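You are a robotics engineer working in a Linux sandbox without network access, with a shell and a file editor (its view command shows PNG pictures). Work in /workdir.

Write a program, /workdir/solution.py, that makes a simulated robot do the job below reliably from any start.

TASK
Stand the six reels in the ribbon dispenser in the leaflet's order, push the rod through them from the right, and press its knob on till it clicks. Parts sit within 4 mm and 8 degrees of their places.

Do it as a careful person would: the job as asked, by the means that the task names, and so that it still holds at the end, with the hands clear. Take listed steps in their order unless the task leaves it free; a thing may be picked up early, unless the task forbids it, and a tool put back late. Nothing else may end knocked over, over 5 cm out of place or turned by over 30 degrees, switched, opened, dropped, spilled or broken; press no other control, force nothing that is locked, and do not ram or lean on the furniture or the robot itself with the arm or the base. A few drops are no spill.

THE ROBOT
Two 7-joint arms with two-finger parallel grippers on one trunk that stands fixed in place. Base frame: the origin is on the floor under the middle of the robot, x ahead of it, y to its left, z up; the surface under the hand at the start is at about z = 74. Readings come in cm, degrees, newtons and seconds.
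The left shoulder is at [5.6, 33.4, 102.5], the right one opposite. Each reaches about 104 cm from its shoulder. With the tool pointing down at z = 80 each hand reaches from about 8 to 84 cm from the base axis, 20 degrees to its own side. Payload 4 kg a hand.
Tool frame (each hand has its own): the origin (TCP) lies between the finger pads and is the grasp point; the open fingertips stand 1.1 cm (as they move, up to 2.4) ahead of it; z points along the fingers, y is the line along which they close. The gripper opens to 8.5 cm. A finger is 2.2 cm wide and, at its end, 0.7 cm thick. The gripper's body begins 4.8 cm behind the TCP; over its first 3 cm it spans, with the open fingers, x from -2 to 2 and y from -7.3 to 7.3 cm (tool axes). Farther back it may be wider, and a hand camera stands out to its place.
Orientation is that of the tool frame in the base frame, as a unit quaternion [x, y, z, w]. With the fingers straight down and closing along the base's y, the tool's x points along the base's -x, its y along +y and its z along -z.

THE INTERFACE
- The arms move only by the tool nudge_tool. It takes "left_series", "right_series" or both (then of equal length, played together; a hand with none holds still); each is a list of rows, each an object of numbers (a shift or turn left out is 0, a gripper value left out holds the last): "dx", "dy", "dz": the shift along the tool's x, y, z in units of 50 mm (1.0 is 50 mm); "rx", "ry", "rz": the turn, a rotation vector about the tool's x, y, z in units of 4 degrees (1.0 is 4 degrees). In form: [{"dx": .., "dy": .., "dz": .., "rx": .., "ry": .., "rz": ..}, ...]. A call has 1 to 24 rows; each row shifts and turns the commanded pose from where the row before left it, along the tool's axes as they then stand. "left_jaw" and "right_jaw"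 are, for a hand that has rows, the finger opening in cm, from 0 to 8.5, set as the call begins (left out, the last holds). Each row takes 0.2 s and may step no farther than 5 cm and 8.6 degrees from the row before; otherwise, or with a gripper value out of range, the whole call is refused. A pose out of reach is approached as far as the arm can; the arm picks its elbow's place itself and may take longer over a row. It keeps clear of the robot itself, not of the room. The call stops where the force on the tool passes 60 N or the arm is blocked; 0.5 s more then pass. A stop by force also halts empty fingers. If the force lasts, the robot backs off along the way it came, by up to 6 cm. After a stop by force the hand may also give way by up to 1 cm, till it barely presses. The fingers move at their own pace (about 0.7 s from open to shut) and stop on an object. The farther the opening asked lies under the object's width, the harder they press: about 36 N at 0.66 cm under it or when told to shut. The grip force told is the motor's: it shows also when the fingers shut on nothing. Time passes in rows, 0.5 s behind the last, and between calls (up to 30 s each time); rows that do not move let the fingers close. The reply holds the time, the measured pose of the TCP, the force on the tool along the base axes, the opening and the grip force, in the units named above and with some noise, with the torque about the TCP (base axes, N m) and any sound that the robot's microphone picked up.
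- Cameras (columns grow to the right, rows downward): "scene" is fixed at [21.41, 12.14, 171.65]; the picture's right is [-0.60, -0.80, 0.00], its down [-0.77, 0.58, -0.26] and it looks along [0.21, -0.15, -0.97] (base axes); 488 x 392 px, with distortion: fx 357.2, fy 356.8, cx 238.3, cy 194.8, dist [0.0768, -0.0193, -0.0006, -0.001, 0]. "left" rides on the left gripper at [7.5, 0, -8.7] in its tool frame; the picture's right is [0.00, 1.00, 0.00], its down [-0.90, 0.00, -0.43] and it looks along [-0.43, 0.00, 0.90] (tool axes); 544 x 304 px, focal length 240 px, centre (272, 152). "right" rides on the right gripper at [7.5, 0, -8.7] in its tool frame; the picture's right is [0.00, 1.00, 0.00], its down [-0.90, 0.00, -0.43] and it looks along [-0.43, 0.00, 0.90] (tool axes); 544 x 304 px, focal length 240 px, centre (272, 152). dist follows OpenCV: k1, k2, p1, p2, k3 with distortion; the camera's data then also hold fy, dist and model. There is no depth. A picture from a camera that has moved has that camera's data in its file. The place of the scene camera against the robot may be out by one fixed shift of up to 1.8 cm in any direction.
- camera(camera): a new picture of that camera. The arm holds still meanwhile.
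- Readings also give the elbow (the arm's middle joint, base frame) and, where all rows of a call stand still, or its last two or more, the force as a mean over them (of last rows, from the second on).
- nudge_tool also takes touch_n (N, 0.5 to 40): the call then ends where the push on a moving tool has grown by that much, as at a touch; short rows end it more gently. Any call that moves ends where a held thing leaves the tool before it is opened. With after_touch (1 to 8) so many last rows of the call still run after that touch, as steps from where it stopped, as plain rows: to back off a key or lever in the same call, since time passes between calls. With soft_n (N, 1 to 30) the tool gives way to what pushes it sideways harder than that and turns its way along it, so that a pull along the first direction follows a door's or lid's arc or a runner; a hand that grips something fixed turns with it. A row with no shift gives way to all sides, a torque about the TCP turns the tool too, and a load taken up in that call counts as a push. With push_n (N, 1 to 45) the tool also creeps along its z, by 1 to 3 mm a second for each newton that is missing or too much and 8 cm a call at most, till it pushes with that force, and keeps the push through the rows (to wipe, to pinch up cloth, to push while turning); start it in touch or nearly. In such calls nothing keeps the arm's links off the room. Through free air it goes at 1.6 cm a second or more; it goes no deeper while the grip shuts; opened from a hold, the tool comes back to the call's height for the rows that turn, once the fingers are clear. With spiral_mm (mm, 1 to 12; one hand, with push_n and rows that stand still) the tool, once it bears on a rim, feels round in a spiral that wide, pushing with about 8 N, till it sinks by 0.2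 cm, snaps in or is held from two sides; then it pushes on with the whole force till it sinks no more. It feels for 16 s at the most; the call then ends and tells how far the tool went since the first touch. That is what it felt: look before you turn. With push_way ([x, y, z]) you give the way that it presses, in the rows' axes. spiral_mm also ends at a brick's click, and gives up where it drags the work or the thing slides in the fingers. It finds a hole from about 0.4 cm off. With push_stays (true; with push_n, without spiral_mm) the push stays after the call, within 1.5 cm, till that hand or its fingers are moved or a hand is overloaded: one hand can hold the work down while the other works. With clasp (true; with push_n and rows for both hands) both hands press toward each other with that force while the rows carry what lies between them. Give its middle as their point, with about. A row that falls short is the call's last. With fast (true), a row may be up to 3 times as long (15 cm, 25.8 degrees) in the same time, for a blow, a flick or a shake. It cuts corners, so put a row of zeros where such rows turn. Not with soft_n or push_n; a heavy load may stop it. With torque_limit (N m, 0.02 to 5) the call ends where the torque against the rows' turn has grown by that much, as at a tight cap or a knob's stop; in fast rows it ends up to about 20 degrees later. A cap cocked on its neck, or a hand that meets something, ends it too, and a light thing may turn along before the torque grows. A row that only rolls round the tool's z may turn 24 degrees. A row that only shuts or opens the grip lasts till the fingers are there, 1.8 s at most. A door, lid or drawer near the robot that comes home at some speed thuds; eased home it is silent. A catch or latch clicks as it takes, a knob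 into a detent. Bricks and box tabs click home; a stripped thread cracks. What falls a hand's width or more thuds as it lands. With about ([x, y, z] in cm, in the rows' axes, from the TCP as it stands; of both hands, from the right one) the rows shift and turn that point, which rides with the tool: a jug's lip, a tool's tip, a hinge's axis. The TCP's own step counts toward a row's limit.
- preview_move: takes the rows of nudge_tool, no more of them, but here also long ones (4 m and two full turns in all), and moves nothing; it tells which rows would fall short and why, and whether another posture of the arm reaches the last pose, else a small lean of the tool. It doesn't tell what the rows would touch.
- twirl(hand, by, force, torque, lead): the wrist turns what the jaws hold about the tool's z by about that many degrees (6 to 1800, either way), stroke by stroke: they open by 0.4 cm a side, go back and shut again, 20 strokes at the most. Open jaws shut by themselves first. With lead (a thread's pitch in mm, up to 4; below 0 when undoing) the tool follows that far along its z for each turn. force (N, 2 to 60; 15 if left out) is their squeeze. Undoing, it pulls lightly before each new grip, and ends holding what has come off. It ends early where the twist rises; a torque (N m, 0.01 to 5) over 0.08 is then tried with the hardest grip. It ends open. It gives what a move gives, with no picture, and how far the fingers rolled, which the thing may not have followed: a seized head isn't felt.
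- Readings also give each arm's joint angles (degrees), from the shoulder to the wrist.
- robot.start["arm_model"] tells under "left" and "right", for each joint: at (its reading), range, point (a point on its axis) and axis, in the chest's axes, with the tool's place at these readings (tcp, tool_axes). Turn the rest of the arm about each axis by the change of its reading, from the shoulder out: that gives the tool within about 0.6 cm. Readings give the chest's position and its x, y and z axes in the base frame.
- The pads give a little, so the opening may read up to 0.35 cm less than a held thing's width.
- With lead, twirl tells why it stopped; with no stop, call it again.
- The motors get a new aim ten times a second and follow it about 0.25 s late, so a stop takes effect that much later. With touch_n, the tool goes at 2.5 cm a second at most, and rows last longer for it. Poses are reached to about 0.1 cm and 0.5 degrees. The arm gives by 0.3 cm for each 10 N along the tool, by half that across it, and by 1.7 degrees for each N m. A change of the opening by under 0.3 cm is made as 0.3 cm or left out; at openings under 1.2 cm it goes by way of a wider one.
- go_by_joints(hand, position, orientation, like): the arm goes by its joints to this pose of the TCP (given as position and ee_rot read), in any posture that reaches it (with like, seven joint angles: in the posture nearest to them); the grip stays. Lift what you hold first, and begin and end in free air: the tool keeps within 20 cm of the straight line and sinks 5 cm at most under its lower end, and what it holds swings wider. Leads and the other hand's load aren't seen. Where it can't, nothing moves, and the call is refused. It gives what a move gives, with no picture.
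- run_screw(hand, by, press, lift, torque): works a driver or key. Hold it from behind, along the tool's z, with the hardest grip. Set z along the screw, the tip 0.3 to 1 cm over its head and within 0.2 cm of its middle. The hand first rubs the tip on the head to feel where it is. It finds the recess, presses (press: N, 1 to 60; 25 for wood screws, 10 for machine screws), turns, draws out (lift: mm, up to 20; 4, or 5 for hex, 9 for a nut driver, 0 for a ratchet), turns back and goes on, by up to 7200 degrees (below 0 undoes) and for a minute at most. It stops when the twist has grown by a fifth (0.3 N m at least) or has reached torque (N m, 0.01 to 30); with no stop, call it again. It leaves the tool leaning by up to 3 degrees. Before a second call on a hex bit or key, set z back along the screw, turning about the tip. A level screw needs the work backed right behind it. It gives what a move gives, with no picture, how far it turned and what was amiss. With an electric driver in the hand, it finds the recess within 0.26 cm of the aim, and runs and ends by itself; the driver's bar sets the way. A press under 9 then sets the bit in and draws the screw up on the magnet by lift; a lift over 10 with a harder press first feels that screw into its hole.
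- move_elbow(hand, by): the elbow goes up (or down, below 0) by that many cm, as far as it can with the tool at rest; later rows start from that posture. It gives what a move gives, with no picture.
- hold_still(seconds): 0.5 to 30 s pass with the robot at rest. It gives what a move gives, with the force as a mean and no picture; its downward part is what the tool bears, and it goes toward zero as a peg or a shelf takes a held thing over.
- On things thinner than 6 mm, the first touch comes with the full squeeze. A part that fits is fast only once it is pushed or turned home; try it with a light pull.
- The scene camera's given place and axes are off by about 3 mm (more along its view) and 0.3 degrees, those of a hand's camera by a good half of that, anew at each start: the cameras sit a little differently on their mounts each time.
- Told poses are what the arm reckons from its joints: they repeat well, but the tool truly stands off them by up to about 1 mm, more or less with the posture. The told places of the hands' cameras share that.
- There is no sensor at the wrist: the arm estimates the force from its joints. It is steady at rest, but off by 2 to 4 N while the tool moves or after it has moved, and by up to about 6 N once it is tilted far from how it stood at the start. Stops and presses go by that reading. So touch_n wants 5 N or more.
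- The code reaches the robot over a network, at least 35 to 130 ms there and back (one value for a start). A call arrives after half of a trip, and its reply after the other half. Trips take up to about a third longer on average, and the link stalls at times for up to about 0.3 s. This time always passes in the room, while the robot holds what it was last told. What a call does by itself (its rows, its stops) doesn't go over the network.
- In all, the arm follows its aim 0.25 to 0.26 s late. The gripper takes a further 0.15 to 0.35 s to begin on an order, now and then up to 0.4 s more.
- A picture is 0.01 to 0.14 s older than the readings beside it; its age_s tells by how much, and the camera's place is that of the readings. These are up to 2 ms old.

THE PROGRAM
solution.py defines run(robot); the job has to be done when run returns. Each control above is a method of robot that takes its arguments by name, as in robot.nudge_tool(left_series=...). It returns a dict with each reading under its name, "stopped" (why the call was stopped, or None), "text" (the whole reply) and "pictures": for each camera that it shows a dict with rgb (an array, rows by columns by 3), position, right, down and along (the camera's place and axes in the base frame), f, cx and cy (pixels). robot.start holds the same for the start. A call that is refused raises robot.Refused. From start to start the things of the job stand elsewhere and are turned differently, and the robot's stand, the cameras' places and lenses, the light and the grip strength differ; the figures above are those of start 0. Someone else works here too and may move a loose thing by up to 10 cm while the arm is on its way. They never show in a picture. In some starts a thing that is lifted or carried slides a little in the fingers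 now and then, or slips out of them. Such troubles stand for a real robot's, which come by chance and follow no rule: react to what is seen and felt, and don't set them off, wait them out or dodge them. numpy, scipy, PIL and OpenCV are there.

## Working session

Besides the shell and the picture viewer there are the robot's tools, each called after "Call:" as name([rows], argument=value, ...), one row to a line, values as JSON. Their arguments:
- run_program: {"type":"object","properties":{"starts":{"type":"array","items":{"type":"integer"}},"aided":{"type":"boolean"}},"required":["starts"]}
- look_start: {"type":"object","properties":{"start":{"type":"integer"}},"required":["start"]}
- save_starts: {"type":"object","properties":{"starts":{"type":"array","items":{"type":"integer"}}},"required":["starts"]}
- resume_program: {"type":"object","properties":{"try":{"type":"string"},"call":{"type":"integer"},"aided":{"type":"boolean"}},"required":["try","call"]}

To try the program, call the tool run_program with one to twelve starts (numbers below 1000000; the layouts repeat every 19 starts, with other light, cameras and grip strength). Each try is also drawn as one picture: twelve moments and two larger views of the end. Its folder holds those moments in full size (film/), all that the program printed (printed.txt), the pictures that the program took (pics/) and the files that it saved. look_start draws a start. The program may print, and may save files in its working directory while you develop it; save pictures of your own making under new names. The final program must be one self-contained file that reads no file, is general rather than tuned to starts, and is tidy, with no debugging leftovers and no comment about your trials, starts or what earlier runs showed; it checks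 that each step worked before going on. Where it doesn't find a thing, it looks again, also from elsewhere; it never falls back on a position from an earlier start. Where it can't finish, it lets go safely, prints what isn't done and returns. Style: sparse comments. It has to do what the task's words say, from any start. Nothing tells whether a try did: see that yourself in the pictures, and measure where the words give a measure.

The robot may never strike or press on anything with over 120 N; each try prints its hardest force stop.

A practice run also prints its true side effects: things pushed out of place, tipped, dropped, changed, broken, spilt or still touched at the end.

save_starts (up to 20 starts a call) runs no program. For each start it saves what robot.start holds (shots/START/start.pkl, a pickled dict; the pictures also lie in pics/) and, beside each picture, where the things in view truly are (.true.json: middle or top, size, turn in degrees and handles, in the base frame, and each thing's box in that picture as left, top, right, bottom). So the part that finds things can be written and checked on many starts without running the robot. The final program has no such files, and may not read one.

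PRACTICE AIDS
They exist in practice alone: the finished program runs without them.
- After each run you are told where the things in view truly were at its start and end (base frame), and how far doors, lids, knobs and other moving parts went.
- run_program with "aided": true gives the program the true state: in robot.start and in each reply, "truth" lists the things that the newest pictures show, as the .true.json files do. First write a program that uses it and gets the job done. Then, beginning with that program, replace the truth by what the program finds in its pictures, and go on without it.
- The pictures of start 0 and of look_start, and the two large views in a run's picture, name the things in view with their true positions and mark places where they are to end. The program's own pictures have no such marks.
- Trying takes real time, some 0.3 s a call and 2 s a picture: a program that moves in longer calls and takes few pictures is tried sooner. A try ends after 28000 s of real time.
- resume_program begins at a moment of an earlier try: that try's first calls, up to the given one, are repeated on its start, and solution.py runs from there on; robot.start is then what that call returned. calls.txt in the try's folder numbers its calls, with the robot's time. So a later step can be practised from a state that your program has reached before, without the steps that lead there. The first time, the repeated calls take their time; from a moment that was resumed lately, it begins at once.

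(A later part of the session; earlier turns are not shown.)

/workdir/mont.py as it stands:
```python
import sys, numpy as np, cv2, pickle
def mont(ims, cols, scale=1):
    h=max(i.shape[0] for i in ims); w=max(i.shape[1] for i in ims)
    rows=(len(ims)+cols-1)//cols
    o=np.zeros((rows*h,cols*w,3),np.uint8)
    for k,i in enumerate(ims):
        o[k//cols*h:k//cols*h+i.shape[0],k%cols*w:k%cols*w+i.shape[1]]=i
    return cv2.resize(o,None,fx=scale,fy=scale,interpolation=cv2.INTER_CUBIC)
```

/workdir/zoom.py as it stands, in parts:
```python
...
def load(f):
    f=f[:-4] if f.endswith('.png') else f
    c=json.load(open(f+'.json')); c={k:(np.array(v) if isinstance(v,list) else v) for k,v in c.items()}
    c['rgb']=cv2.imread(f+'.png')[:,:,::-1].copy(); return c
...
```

View /workdir/pics/m1.png

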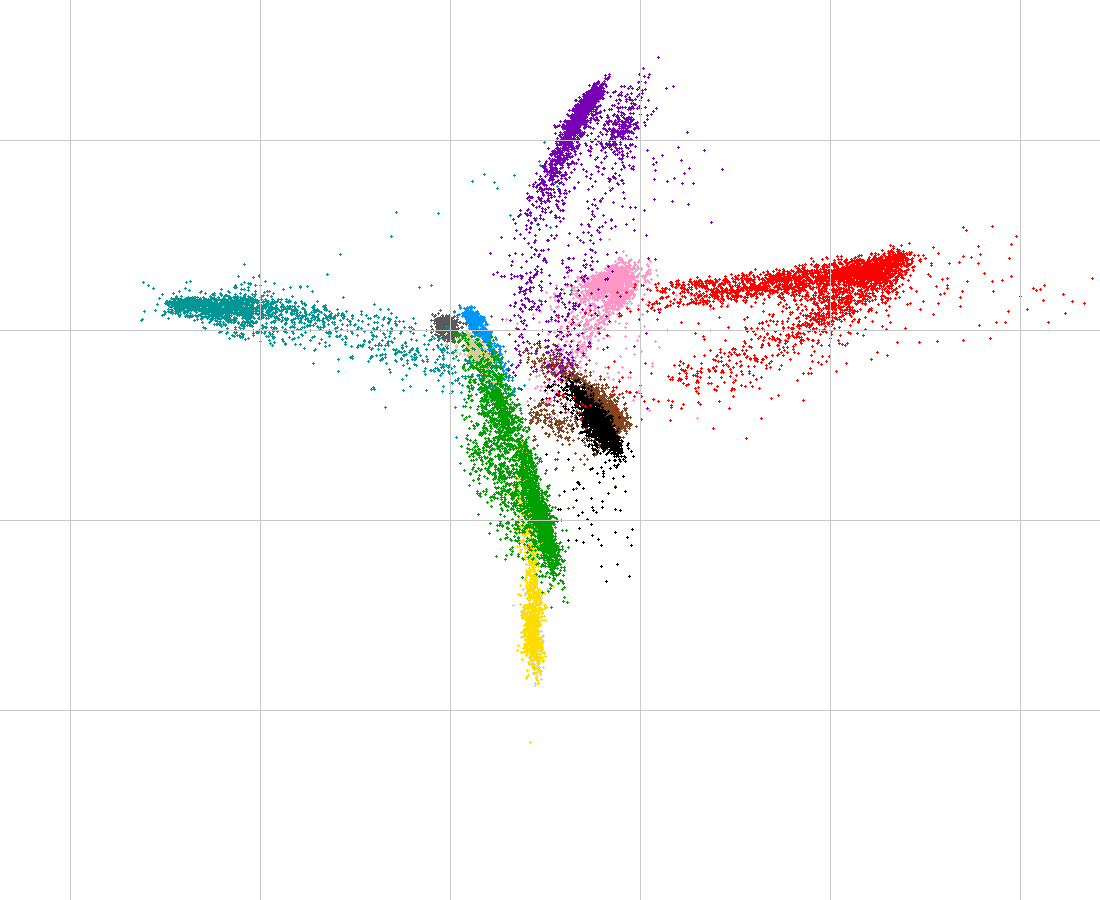

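```bash
mkdir -p /workdir/src; cd /workdir/src; cat > a_vision.py <<'E'
"""Stand six reels in a ribbon dispenser, push the rod through and press its knob on.

Lengths are in cm, angles in degrees, poses are 4 x 4 matrices. Every part has its own
y along its axis; the dispenser's y points to the left and its origin lies between its holes.
"""
import itertools

import cv2
import numpy as np
from scipy.spatial.transform import Rotation

X, Y, Z = np.eye(3)
TABLE_Z = 74.0
BOARD_HEIGHT = 0.6
HOLE_HEIGHT, HALF_LENGTH, HALF_WIDTH, WALL = 3.9, 11.7, 3.4, 0.9
SLOT_PITCH = 3.4
REEL_RADIUS, REEL_WIDTH = 2.7, 2.0
SHAFT_LENGTH, HANDLE_LENGTH = 24.6, 3.4
KNOB_LENGTH = 2.2

# Colour classes as (least hue, most hue, least saturation, most saturation) in log chroma,
# taken against the board's mat.
TINTS = {
    "teal": (150, 200, 0.22, 9), "purple": (40, 75, 0.3, 9), "pink": (2, 33, 0.24, 0.62),
    "red": (-14, 17, 0.62, 9), "brown": (-43, -14, 0.24, 0.8), "yellow": (-86, -65, 0.46, 9),
    "brass": (-84, -55, 0.3, 9),
}
WHITE_CHROMA = (0.07, 0.02)


def unit(v):
    return v / np.maximum(np.linalg.norm(v, axis=-1, keepdims=True), 1e-9)


def shift(x=0.0, y=0.0, z=0.0):
    pose = np.eye(4)
    pose[:3, 3] = x, y, z
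    return pose


def spin(rotvec):
    pose = np.eye(4)
    pose[:3, :3] = Rotation.from_rotvec(rotvec, degrees=True).as_matrix()
    return pose


def placed(point, yaw=0.0, rise=0.0):
    return shift(*point) @ spin(Z * yaw) @ spin(X * rise)


def carry(pose, points):
    return np.asarray(points, float) @ pose[:3, :3].T + pose[:3, 3]


def inverse(pose):
    return np.linalg.inv(pose)


def origin(pose):
    return pose[:3, 3].copy()


def yaw_of(pose):
    return np.degrees(np.arctan2(-pose[0, 1], pose[1, 1]))


def rise_of(pose):
    return np.degrees(np.arcsin(np.clip(pose[2, 1], -1, 1)))


def wrap(angle, middle=0.0, period=360.0):
    return (angle - middle + period / 2) % period - period / 2 + middle


def rotvec_of(pose):
    return Rotation.from_matrix(pose[:3, :3]).as_rotvec(degrees=True)


def ramp(value, width):
    return np.clip(value / width + 0.5, 0, 1)


class Box:
    def __init__(self, low, high):
        self.low, self.high = np.minimum(low, high), np.maximum(low, high)
        self.corners = np.array(list(itertools.product(*zip(self.low, self.high))))

    def blocks(self, points, eye):
        way = eye - points + 1e-9
        a, b = (self.low + 0.03 - points) / way, (self.high - 0.03 - points) / way
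        return np.minimum(a, b).max(1).clip(0) < np.maximum(a, b).min(1).clip(None, 1)


class Lines:
    """Straight edges. With a tint they bound a patch of that colour around `centre`."""

    def __init__(self, segments, spacing, tint=None, centre=(0, 0, 0)):
        self.tint, self.centre = tint, np.array(centre, float)
        points, tangents = [], []
        for a, b in np.array(segments, float):
            count = max(2, round(np.linalg.norm(b - a) / spacing))
            points.append(a + np.outer((np.arange(count) + 0.5) / count, b - a))
            tangents.append(np.tile(unit(b - a), (count, 1)))
        self.points, self.tangents = np.vstack(points), np.vstack(tangents)

    def outline(self, eye):
        return self.points, self.tangents


class Cylinder:
    def __init__(self, radius, start, end, tint=None, rims=(0, 1)):
        self.radius, self.ends, self.tint, self.rims = radius, (start, end), tint, rims
        self.centre = Y * (start + end) / 2
        angles = np.linspace(0, 2 * np.pi, int(16 + 16 * radius), endpoint=False)
        self.ring = np.stack([np.cos(angles), 0 * angles, np.sin(angles)], 1)
        self.corners = np.vstack([self.ring * radius + Y * y for y in self.ends])

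    def outline(self, eye):
        """The silhouette as seen from `eye`."""
        points, tangents = [], []
        facing = self.ring @ eye > self.radius
        for k in self.rims:
            cap_seen = (eye[1] - self.ends[k]) * (2 * k - 1) > 0
            ring = self.ring[facing != cap_seen]
            points.append(ring * self.radius + Y * self.ends[k])
            tangents.append(np.cross(ring, Y))
        distance = np.hypot(eye[0], eye[2])
        if distance > self.radius:
            length = self.ends[1] - self.ends[0]
            along = np.linspace(self.ends[0] + 0.3, self.ends[1] - 0.3, int(5 + 2.5 * length))
            for side in (1, -1):
                angle = np.arctan2(eye[2], eye[0]) + side * np.arccos(self.radius / distance)
                points.append(np.outer(along, Y) + self.radius * np.array([np.cos(angle), 0, np.sin(angle)]))
                tangents.append(np.tile(Y, (len(along), 1)))
        return np.vstack(points), np.vstack(tangents)

    def blocks(self, points, eye):
        way = eye - points + 1e-9
        a, b = ((y - points[:, 1]) / way[:, 1] for y in (self.ends[0] + 0.03, self.ends[1] - 0.03))
        first, last = np.minimum(a, b).clip(0), np.maximum(a, b).clip(None, 1)
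        flat, flat_way = points[:, ::2], way[:, ::2]
        nearest = np.clip(-(flat * flat_way).sum(1) / (flat_way ** 2).sum(1), first, last)
        return (first < last) & (np.linalg.norm(flat + flat_way * nearest[:, None], axis=1) < self.radius - 0.03)


class Shape:
    def __init__(self, parts, solids=None):
        self.parts, self.solids = parts, parts if solids is None else solids


def dispenser_shape():
    w, outer, inner = HALF_WIDTH, HALF_LENGTH, HALF_LENGTH - WALL
    foot, side, top = -HOLE_HEIGHT, 1.05, 1.6
    ends, sides, solids = [], [], [Box((-w, -outer, foot), (w, outer, -REEL_RADIUS))]
    for s in (1, -1):
        ends += [[(-w, s * y, z), (w, s * y, z)] for y, z in ((outer, top), (inner, top), (outer, foot))]
        for r in (1, -1):
            ends += [[(r * w, s * inner, top), (r * w, s * outer, top)],
                     [(r * w, s * outer, foot), (r * w, s * outer, top)]]
        sides += [[(s * w, -inner, z), (s * w, inner, z)] for z in (side, foot)]
        solids += [Box((-w, s * inner, foot), (w, s * outer, top)), Box((s * 3.0, -outer, foot), (s * w, outer, side))]
    return Shape([Lines(ends, 0.3), Lines(sides, 0.6)], solids)


def board_shape():
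    corners = [(14.4 * x, 29.4 * y, 0) for x, y in ((1, 1), (1, -1), (-1, -1), (-1, 1), (1, 1))]
    return Shape([Lines(list(zip(corners, corners[1:])), 0.8, "dark")], [])


def pads_shape():
    """The outline of the fully open finger pads, in the tool frame."""
    inner, half, tip, corner, outer, root = 4.258, 1.066, 1.111, 0.934, 4.93, -2.608
    edges = np.array([
        [(-half, inner, -2.4), (-half, inner, 0.5)], [(-0.6, inner, tip), (0.6, inner, tip)],
        [(1.0, inner + 0.1, corner), (1.0, inner + 0.6, corner)], [(half, outer, 0.25), (half, outer, 0.7)],
        [(-half, inner + 0.1, root), (-half, inner + 0.4, root)]])
    return Shape([Lines(edges * (1, s, 1), 0.12, "dark", (0, s * 4.6, -0.8)) for s in (1, -1)], [])


def reel_shape(tint):
    return Shape([Cylinder(REEL_RADIUS, -REEL_WIDTH / 2, REEL_WIDTH / 2, tint)])


def shaft_shape(tint):
    return Shape([Cylinder(0.4, -SHAFT_LENGTH, -0.1, tint, rims=(1,))])


DISPENSER, BOARD, PADS = dispenser_shape(), board_shape(), pads_shape()
KNOB = Shape([Cylinder(1.0, -KNOB_LENGTH / 2, KNOB_LENGTH / 2, "red")])
# The rod's origin is its tip.
ROD = Shape(shaft_shape("brass").parts + [Cylinder(0.88, -SHAFT_LENGTH - HANDLE_LENGTH, -SHAFT_LENGTH, "brown")])
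MOUNT = shift(7.51, 0, -8.68) @ spin(Y * -25.5) @ spin(Z * 90)


def fingertip(opening):
    """How far the fingertips stand ahead of the TCP."""
    return np.sqrt(5.7 ** 2 - (opening / 2 - 0.62) ** 2) - 3.3


class View:
    """A hand camera's picture, with the camera's pose."""

    def __init__(self, picture, tool, mount, opening, mat_chroma=(0, 0)):
        self.tool, self.eye = tool, tool @ mount
        self.focal, self.middle = picture["f"], np.array([picture["cx"], picture["cy"]]) - 0.5
        raw = np.asarray(picture["rgb"], np.float32)
        self.rgb = cv2.GaussianBlur(raw, (0, 0), 0.6)
        self.log = np.log(cv2.GaussianBlur(raw, (0, 0), 0.8) + 4)
        self.chroma = self.log[..., ::2] - self.log[..., 1:2] - np.float32(mat_chroma)
        self.maps = {}
        self.free = np.ones(raw.shape[:2], np.uint8)
        half, tip = opening / 2, fingertip(opening)
        for s in (1, -1):
            finger = Box((-1.1, s * half, tip - 3.8), (1.1, s * (half + 1.4), tip))
            knuckle = Box((-1.5, s * (half + 0.4), tip - 5.0), (1.7, s * (half + 2.9), tip - 3.0))
            link = Box((-1.5, s * 1.5, -7.0), (2.0, s * 6.8, -6.0))
            self.hide(carry(tool, finger.corners))
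            self.hide(carry(tool, np.vstack([knuckle.corners, link.corners])))

    def project(self, points):
        local = carry(inverse(self.eye), points)
        return local[..., :2] / np.maximum(local[..., 2:], 0.5) * self.focal + self.middle

    def on_level(self, pixel, z):
        ray = self.eye[:3, :3] @ np.append((np.array(pixel) - self.middle) / self.focal, 1)
        return origin(self.eye) + ray * (z - self.eye[2, 3]) / min(ray[2], -0.05)

    def cover(self, points):
        mask = np.zeros_like(self.free)
        hull = cv2.convexHull(np.round(self.project(points).clip(-4000, 4000) * 8).astype(np.int32))
        return cv2.fillConvexPoly(mask, hull, 1, shift=3)

    def hide(self, points):
        self.free[cv2.dilate(self.cover(points), np.ones((3, 3))) > 0] = 0

    def sample(self, image, pixels, border=cv2.BORDER_REPLICATE):
        pixels = np.float32(pixels if pixels.ndim == 3 else pixels[:, None])
        return cv2.remap(image, pixels, None, cv2.INTER_LINEAR, borderMode=border)

    def shows(self, pixels):
        inside = ((pixels > 2) & (pixels < np.array(self.free.shape[::-1]) - 3)).all(1)
        return inside & (self.sample(self.free, pixels)[:, 0] > 0)

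    def map(self, tint):
        """How much each pixel belongs to a colour class, from 0 to 1."""
        if tint not in self.maps:
            if tint == "dark":
                found = 1 - self.rgb.mean(2) / np.percentile(self.rgb, 90)
            elif tint == "white":
                off = np.linalg.norm(cv2.GaussianBlur(self.chroma, (0, 0), 0.8) - np.float32(WHITE_CHROMA), axis=2)
                light = self.log.mean(2)
                found = ramp(0.048 - off, 0.03) * ramp(light - np.median(light) + 0.55, 0.3)
            else:
                low, high, least, most = TINTS[tint]
                saturation = np.linalg.norm(self.chroma, axis=2)
                hue = wrap(np.degrees(np.arctan2(self.chroma[..., 1], self.chroma[..., 0])), (low + high) / 2)
                found = (ramp(np.minimum(hue - low, high - hue), 8)
                         * ramp(saturation - least, 0.6 * least) * ramp(most - saturation, 0.1))
            self.maps[tint] = np.float32(found)
        return self.maps[tint]

    def edges(self, tint, pixels, normals, reach):
        """The offset to the best edge along each normal, and whether there is one."""
        steps = np.arange(-reach - 0.75, reach + 0.76, 0.25)
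        line = pixels[:, None] + normals[:, None] * steps[:, None]
        aside = (normals[:, ::-1] * (1, -1))[:, None]
        image = self.map(tint) if tint else self.rgb
        profile = sum(self.sample(image, line + k * aside) for k in (-1, 0, 1)) / 3
        drop = profile[:, :-6] - profile[:, 6:]
        if not tint:
            drop = 2.5 * np.linalg.norm(drop, axis=2) / (profile.mean((1, 2))[:, None] + 30)
        steps = steps[3:-3]
        inner = drop[:, 1:-1]
        peaks = (inner >= drop[:, :-2]) & (inner > drop[:, 2:])
        merit = peaks * inner * (1 - 0.5 * (steps[1:-1] / reach) ** 2)
        rows, best = np.arange(len(drop)), merit.argmax(1) + 1
        a, b, c = (drop[rows, best + k] for k in (-1, 0, 1))
        offset = steps[best] + 0.125 * (a - c) / np.minimum(a - 2 * b + c, -1e-6)
        return offset, merit.max(1) > 0.1


def seen_outline(view, shape, part, pose, blockers=()):
    """Visible outline points of a part: world points, pixels and outward pixel normals."""
    points, tangents = part.outline(carry(inverse(pose), origin(view.eye)))
    ahead, points = carry(pose, points + 0.01 * tangents), carry(pose, points)
    pixels = view.project(points)
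    normals = unit(view.project(ahead) - pixels)[:, ::-1] * (1, -1)
    normals[((pixels - view.project(carry(pose, part.centre))) * normals).sum(1) < 0] *= -1
    seen = view.shows(pixels)
    for other, other_pose in [(shape, pose), *blockers]:
        back = inverse(other_pose)
        for solid in other.solids:
            seen &= ~solid.blocks(carry(back, points), carry(back, origin(view.eye)))
    return points[seen], pixels[seen], normals[seen]


def fit(views, shape, pose, freedom, reaches=(4, 3, 2, 1.5), about=None, blockers=()):
    """Fit a shape's outline to the pictures' edges.

    `freedom` tells how far it may be expected to shift along and turn round the axes of the frame
    `about`. Returns the pose and the share of the visible outline that lies on an edge.
    """
    about = shift(*origin(pose)) if about is None else about
    stiffness = np.diag(1 / np.maximum(freedom, 1e-4) ** 2)
    moved, support = np.zeros(6), 0.0
    for reach in reaches:
        slopes, offsets, count = [], [], 0
        for view, part in itertools.product(views, shape.parts):
            points, pixels, normals = seen_outline(view, shape, part, pose, blockers)
            if not len(points):
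                continue
            offset, found = view.edges(part.tint, pixels, normals, reach)
            pull = np.stack([((view.project(points + 0.01 * axis) - pixels) * normals).sum(1) * 100
                             for axis in about[:3, :3].T], 1)
            twist = np.radians(np.cross(carry(inverse(about), points), pull))
            slopes.append(np.hstack([pull, twist])[found])
            offsets.append(offset[found])
            count += len(points)
        if count < 12:
            return pose, 0.0
        slopes, offsets, step = np.vstack(slopes), np.concatenate(offsets), np.zeros(6)
        for scale in np.array([1, 0.6, 0.35, 0.25]) * reach:
            weighted = slopes.T / (1 + ((offsets - slopes @ step) / scale) ** 2)
            step = np.linalg.solve(weighted @ slopes + stiffness, weighted @ offsets - stiffness @ moved)
        moved += step
        pose = about @ shift(*step[:3]) @ spin(step[3:]) @ inverse(about) @ pose
        support = np.sum(abs(offsets - slopes @ step) < 0.5 * reach) / count
    return pose, support


def scan(views, shape, centre, reach, yaws, cell=0.25, keep=4):
    """Search a level area for a shape's top outline; returns the likeliest poses, best first."""
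    groups = {}
    for part in shape.parts:
        points, tangents = part.outline(Z * 1e4)
        for point, tangent in zip(points, tangents):
            across = int(abs(tangent[0]) > 0.7)
            if point[2] > -1 and abs(tangent[2]) < 0.7:
                sign = np.sign((point - part.centre)[across])
                groups.setdefault((part.tint, round(point[2] * 2) / 2, across), []).append((*point[:2], sign))
    size = np.ceil(abs(np.vstack(list(groups.values()))[:, :2]).max(0) / cell).astype(int) + 1
    span = round(reach / cell)
    grid = np.dstack(np.meshgrid(*(np.arange(-n, n + 1) * cell for n in size + span), indexing="ij"))
    found = []
    for yaw in yaws:
        frame, total = placed(centre, yaw), 0
        for view, ((tint, z, across), members) in itertools.product(views, groups.items()):
            pixels = view.project(carry(frame, np.dstack([grid, np.full(grid.shape[:2], z)])))
            plan = cv2.GaussianBlur(view.sample(view.map(tint) if tint else view.rgb, pixels), (0, 0), 0.8)
            slope = [cv2.Sobel(plan, -1, k, 1 - k, ksize=1) for k in (across, 1 - across)]
            if tint:
                edge = -np.clip(slope[0] * 5, -1, 1)
            else:
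                own, other = (np.linalg.norm(s, axis=2) / (plan.mean(2) + 30) for s in slope)
                edge = (own - other) / (own + other + 0.25)
            edge *= view.sample(view.free, pixels, cv2.BORDER_CONSTANT)
            kernel = np.zeros(2 * size + 1, np.float32)
            for x, y, sign in members:
                kernel[round(x / cell) + size[0], round(y / cell) + size[1]] += sign if tint else 1
            total = total + cv2.filter2D(edge, -1, kernel)[size[0]:-size[0], size[1]:-size[1]]
        best = np.array(np.unravel_index(total.argmax(), total.shape))
        found.append((total.max(), frame @ shift(*(best - span) * cell)))
    return [pose for _, pose in sorted(found, key=lambda item: -item[0])[:keep]]


def blobs(view, tint, least_area, allowed=1):
    """Patches of a colour, largest first, as (mask, centre pixel)."""
    mask = np.uint8(view.map(tint) > 0.5) & view.free & allowed
    count, labels, stats, centres = cv2.connectedComponentsWithStats(mask)
    order = sorted(range(1, count), key=lambda k: -stats[k, cv2.CC_STAT_AREA])
    return [(labels == k, centres[k]) for k in order if stats[k, cv2.CC_STAT_AREA] >= least_area]
E
cd ..; cat > t1.py <<'E'
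import sys,time,pickle; sys.path.insert(0,'src')
from a_vision import *
from mont import mont
import json
np.set_printoptions(suppress=True,precision=2,linewidth=170)
def truth(i):
    T={}
    for c in ['scene','left','right']:
        for t in json.load(open(f'shots/{i}/pics/000_{c}.true.json'))['things']: T[t['name']]=t
    d=np.array(T['teal tulle reel']['centre'])-np.array(T['yellow satin reel']['centre'])
    return T,np.degrees(np.arctan2(d[1],d[0]))-90
def toolof(s,h):
    T=shift(*s[h+'_position']); T[:3,:3]=Rotation.from_quat(s[h+'_ee_rot']).as_matrix(); return T
def calib(pic,op=8.53):
    v=View(pic,np.eye(4),MOUNT,op); v.free[:]=1
    p,sup=fit([v],PADS,np.eye(4),[.12,.12,.17,.1,.1,.1],(8,6,4,3,2,1.5),about=MOUNT)
    return inverse(p)@MOUNT,sup
def draw(v,items,s=2,mask=False):
    im=v.rgb[:,:,::-1].clip(0,255).astype(np.uint8).copy()
    if mask: im[v.free==0,2]+=50
    im=cv2.resize(im,None,fx=s,fy=s,interpolation=cv2.INTER_CUBIC)
    for sh,pose,*bl in items:
        for part in sh.parts:
            for q in seen_outline(v,sh,part,pose,*bl)[1]: cv2.circle(im,tuple(((q+.5)*s*16).astype(int)),16,(0,255,0),-1,cv2.LINE_AA,4)
    return im
if __name__=='__main__':
  ims=[];A=[]
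  for i in range(39):
    s=pickle.load(open(f'shots/{i}/start.pkl','rb'))
    try: T,a=truth(i)
    except KeyError: continue
    h='right'; M,sup=calib(s['pictures'][h]); d=inverse(MOUNT)@M
    v=View(s['pictures'][h],toolof(s,h),M,8.53)
    t=time.time(); c=scan([v],BOARD,(48,-10,74.6),30,np.arange(-20,21,2),.4,1)[0]; b,sb=fit([v],BOARD,c,[1,1,.7,0,0,2]); t1=time.time()
    cs=scan([v],DISPENSER,origin(b)+[4,0,3.9],26,np.arange(-40,41,2.5)); t2=time.time()
    D,sd=max((fit([v],DISPENSER,c,[.5,.5,.15,0,0,2]) for c in cs),key=lambda r:r[1])
    e=origin(D)-T['ribbon dispenser']['centre']-[0,0,1.2]; A.append(np.r_[e,origin(b)-T['reel project board']['centre']+[0,0,.7]])
    print(i,'cal',origin(d),round(sup,2),'board',A[-1][3:],round(yaw_of(b)-a,1),round(sb,2),'disp',e,round(wrap(yaw_of(D)-T['ribbon dispenser']['yaw']-90,0,180),1),round(sd,2),'t',round(t1-t,1),round(t2-t1,1),round(time.time()-t2,1))
    ims.append(draw(v,[(BOARD,b),(DISPENSER,D)],1.5,True))
  print(np.median(A,0),np.std(A,0))
  cv2.imwrite('pics/m1.png',mont([ims[k] for k in (0,3,7,8)],2))
E
python3 t1.py
```

```text
0 cal [-0.03  0.01 -0.11] 1.0 board [ 0.09 -0.13 -0.05] 0.1 0.81 disp [ 0.12 -0.09 -0.03] 0.2 0.84 t 0.3 1.2 0.0
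1 cal [-0.09  0.01 -0.06] 0.99 board [ 1.24  0.16 -0.06] -2.6 0.32 disp [-1.2   0.04 -0.05] 0.1 0.63 t 0.3 1.2 0.0
2 cal [ 0.22  0.03 -0.15] 0.93 board [-0.03 -0.01 -0.03] -0.1 1.0 disp [ 0.    0.02 -0.04] -0.2 0.7 t 0.3 1.3 0.0
3 cal [0.07 0.15 0.21] 0.91 board [-0.05 -0.03 -0.01] -0.1 0.85 disp [ 0.03 -0.06 -0.07] -0.4 0.85 t 0.3 1.3 0.0
4 cal [ 0.02 -0.12  0.09] 0.97 board [-0.09  0.13 -0.01] -0.0 0.78 disp [-0.12  0.02  0.01] 0.1 0.78 t 0.3 1.3 0.0
5 cal [-0.01  0.19  0.19] 1.0 board [-0.02 -0.06 -0.09] 0.1 0.78 disp [-1.65 -0.06 -0.12] -0.3 0.55 t 0.3 1.3 0.0
6 cal [-0.04  0.07 -0.09] 0.98 board [-0.08 -0.18 -0.08] 0.0 0.97 disp [-0.02 -0.05 -0.09] 0.2 0.95 t 0.3 1.3 0.0
7 cal [ 0.08 -0.04  0.11] 0.86 board [0.11 0.   0.01] 0.0 0.83 disp [0.16 0.01 0.02] 0.5 0.82 t 0.3 1.3 0.0
8 cal [ 0.06 -0.01 -0.01] 0.96 board [ 0.21  0.17 -0.1 ] 0.0 0.9 disp [0.02 0.14 0.01] 0.1 0.76 t 0.3 1.4 0.0
9 cal [0.24 0.15 0.2 ] 0.92 board [ 0.04  0.18 -0.14] 0.1 0.82 disp [-0.53  0.24 -0.15] -0.2 0.75 t 0.3 1.2 0.0
10 cal [-0.   -0.02 -0.16] 1.0 board [ 0.04 -0.03 -0.02] -0.2 0.74 disp [-1.21  0.01  0.02] -0.7 0.62 t 0.3 1.2 0.0
11 cal [ 0.12 -0.18  0.1 ] 0.97 board [-0.29  0.04 -0.05] 0.3 0.67 disp [-0.05 -0.03  0.02] -0.6 0.78 t 0.3 1.2 0.0
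12 cal [ 0.04 -0.02 -0.2 ] 0.98 board [ 0.02 -0.17 -0.11] 0.1 0.72 disp [-0.34 -0.03 -0.11] -0.3 0.74 t 0.3 1.3 0.0
13 cal [-0.18 -0.03 -0.16] 1.0 board [-0.03  0.08 -0.05] -0.2 0.86 disp [ 0.06  0.03 -0.05] 0.2 0.81 t 0.3 1.3 0.0
14 cal [-0.06  0.21 -0.3 ] 0.99 board [ 0.06  0.02 -0.03] -0.2 0.85 disp [ 0.16  0.05 -0.07] 0.1 0.88 t 0.3 1.2 0.0
15 cal [ 0.1  -0.11 -0.28] 0.99 board [ 0.14  0.   -0.03] 0.1 0.74 disp [ 0.16  0.02 -0.02] 0.0 0.74 t 0.3 1.3 0.0
16 cal [-0.03  0.08 -0.06] 0.93 board [ 0.12  0.12 -0.01] -0.1 0.95 disp [ 0.17  0.09 -0.03] 0.1 0.88 t 0.3 1.3 0.0
17 cal [-0.14 -0.01  0.38] 0.93 board [ 0.03  0.06 -0.09] 0.2 0.85 disp [-0.02  0.1  -0.15] 0.2 0.66 t 0.3 1.3 0.0
18 cal [ 0.19 -0.17 -0.18] 0.94 board [ 0.03 -0.03 -0.08] -0.1 0.81 disp [ 0.08  0.05 -0.11] 0.0 0.82 t 0.3 1.3 0.0
19 cal [-0.1   0.2   0.08] 1.0 board [ 0.19 -0.1  -0.  ] 0.1 0.83 disp [ 0.21 -0.07  0.01] 0.3 0.91 t 0.3 1.3 0.0
20 cal [-0.12 -0.   -0.16] 0.99 board [ 0.01 -0.06 -0.08] -0.1 0.73 disp [-0.3  -0.09 -0.12] -1.8 0.71 t 0.3 1.2 0.0
21 cal [ 0.12 -0.1   0.02] 1.0 board [ 0.03 -0.1  -0.07] 0.2 1.0 disp [ 0.05 -0.03 -0.09] -0.1 0.91 t 0.3 1.2 0.0
22 cal [-0.08 -0.06  0.21] 0.94 board [ 0.04  0.06 -0.06] -0.0 0.85 disp [ 0.1   0.09 -0.12] -0.5 0.83 t 0.3 1.2 0.0
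23 cal [-0.04 -0.01 -0.05] 0.94 board [ 0.08  0.06 -0.07] -0.1 0.69 disp [ 0.01  0.   -0.07] -0.0 0.82 t 0.3 1.2 0.0
24 cal [0.02 0.08 0.01] 1.0 board [-0.04  0.08 -0.1 ] 0.1 0.76 disp [-1.7  -0.03 -0.07] -0.2 0.48 t 0.3 1.2 0.0
25 cal [ 0.13 -0.14  0.24] 0.98 board [0.04 0.14 0.03] -0.0 0.93 disp [0.07 0.02 0.02] 0.1 0.84 t 0.3 1.2 0.0
26 cal [0.12 0.01 0.01] 0.93 board [ 0.05 -0.12  0.03] 0.0 0.79 disp [-0.35  0.01 -0.05] 0.9 0.76 t 0.3 1.1 0.0
27 cal [-0.07  0.02 -0.16] 0.99 board [-0.17 -0.37 -0.11] -0.1 0.9 disp [-0.79 -0.11 -0.23] 1.9 0.59 t 0.3 1.2 0.0
28 cal [-0.04  0.09 -0.13] 0.94 board [ 0.13 -0.05 -0.07] -0.1 0.86 disp [-0.48 -0.11 -0.04] 0.5 0.76 t 0.3 1.2 0.0
29 cal [ 0.02  0.11 -0.15] 0.98 board [ 1.07  0.22 -0.09] -2.2 0.2 disp [-0.82  0.12  0.04] 0.9 0.69 t 0.3 1.2 0.0
30 cal [0.04 0.07 0.13] 1.0 board [ 0.01 -0.05 -0.1 ] -0.0 0.74 disp [ 0.01 -0.05 -0.12] -0.5 0.85 t 0.3 1.2 0.0
31 cal [-0.07  0.06 -0.03] 1.0 board [ 0.11 -0.06 -0.06] 0.0 0.73 disp [-0.28  0.04 -0.04] -0.2 0.85 t 0.3 1.2 0.0
32 cal [ 0.11  0.01 -0.4 ] 0.84 board [ 0.08 -0.01 -0.09] 0.0 0.88 disp [ 0.11 -0.01 -0.09] 0.5 0.99 t 0.3 1.3 0.0
33 cal [-0.09 -0.01 -0.3 ] 0.99 board [ 0.11 -0.35 -0.06] 0.0 0.97 disp [ 0.19 -0.25 -0.08] 0.3 0.87 t 0.3 1.2 0.0
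34 cal [-0.09 -0.06  0.18] 1.0 board [-0.04  0.18  0.03] 0.1 0.72 disp [0.07 0.06 0.05] 0.1 0.73 t 0.3 1.2 0.0
35 cal [ 0.11  0.02 -0.19] 0.98 board [ 0.1  -0.08 -0.1 ] -0.3 0.9 disp [ 0.23 -0.09 -0.17] -0.0 0.89 t 0.3 1.2 0.0
36 cal [ 0.16 -0.26 -0.12] 0.9 board [-0.19 -0.05 -0.1 ] 0.1 0.85 disp [-0.13 -0.01 -0.1 ] -0.0 0.89 t 0.3 1.2 0.0
37 cal [-0.02  0.09  0.12] 0.97 board [-0.01  0.1   0.01] 0.2 0.83 disp [-0.62  0.18  0.03] 0.4 0.74 t 0.3 1.2 0.0
38 cal [-0.11 -0.05  0.05] 0.98 board [ 0.1  -0.02  0.  ] 0.1 0.71 disp [ 0.14  0.   -0.  ] 0.1 0.87 t 0.3 1.2 0.0
[ 0.01  0.01 -0.05  0.04 -0.01 -0.06] [0.5  0.09 0.06 0.27 0.13 0.04]
```

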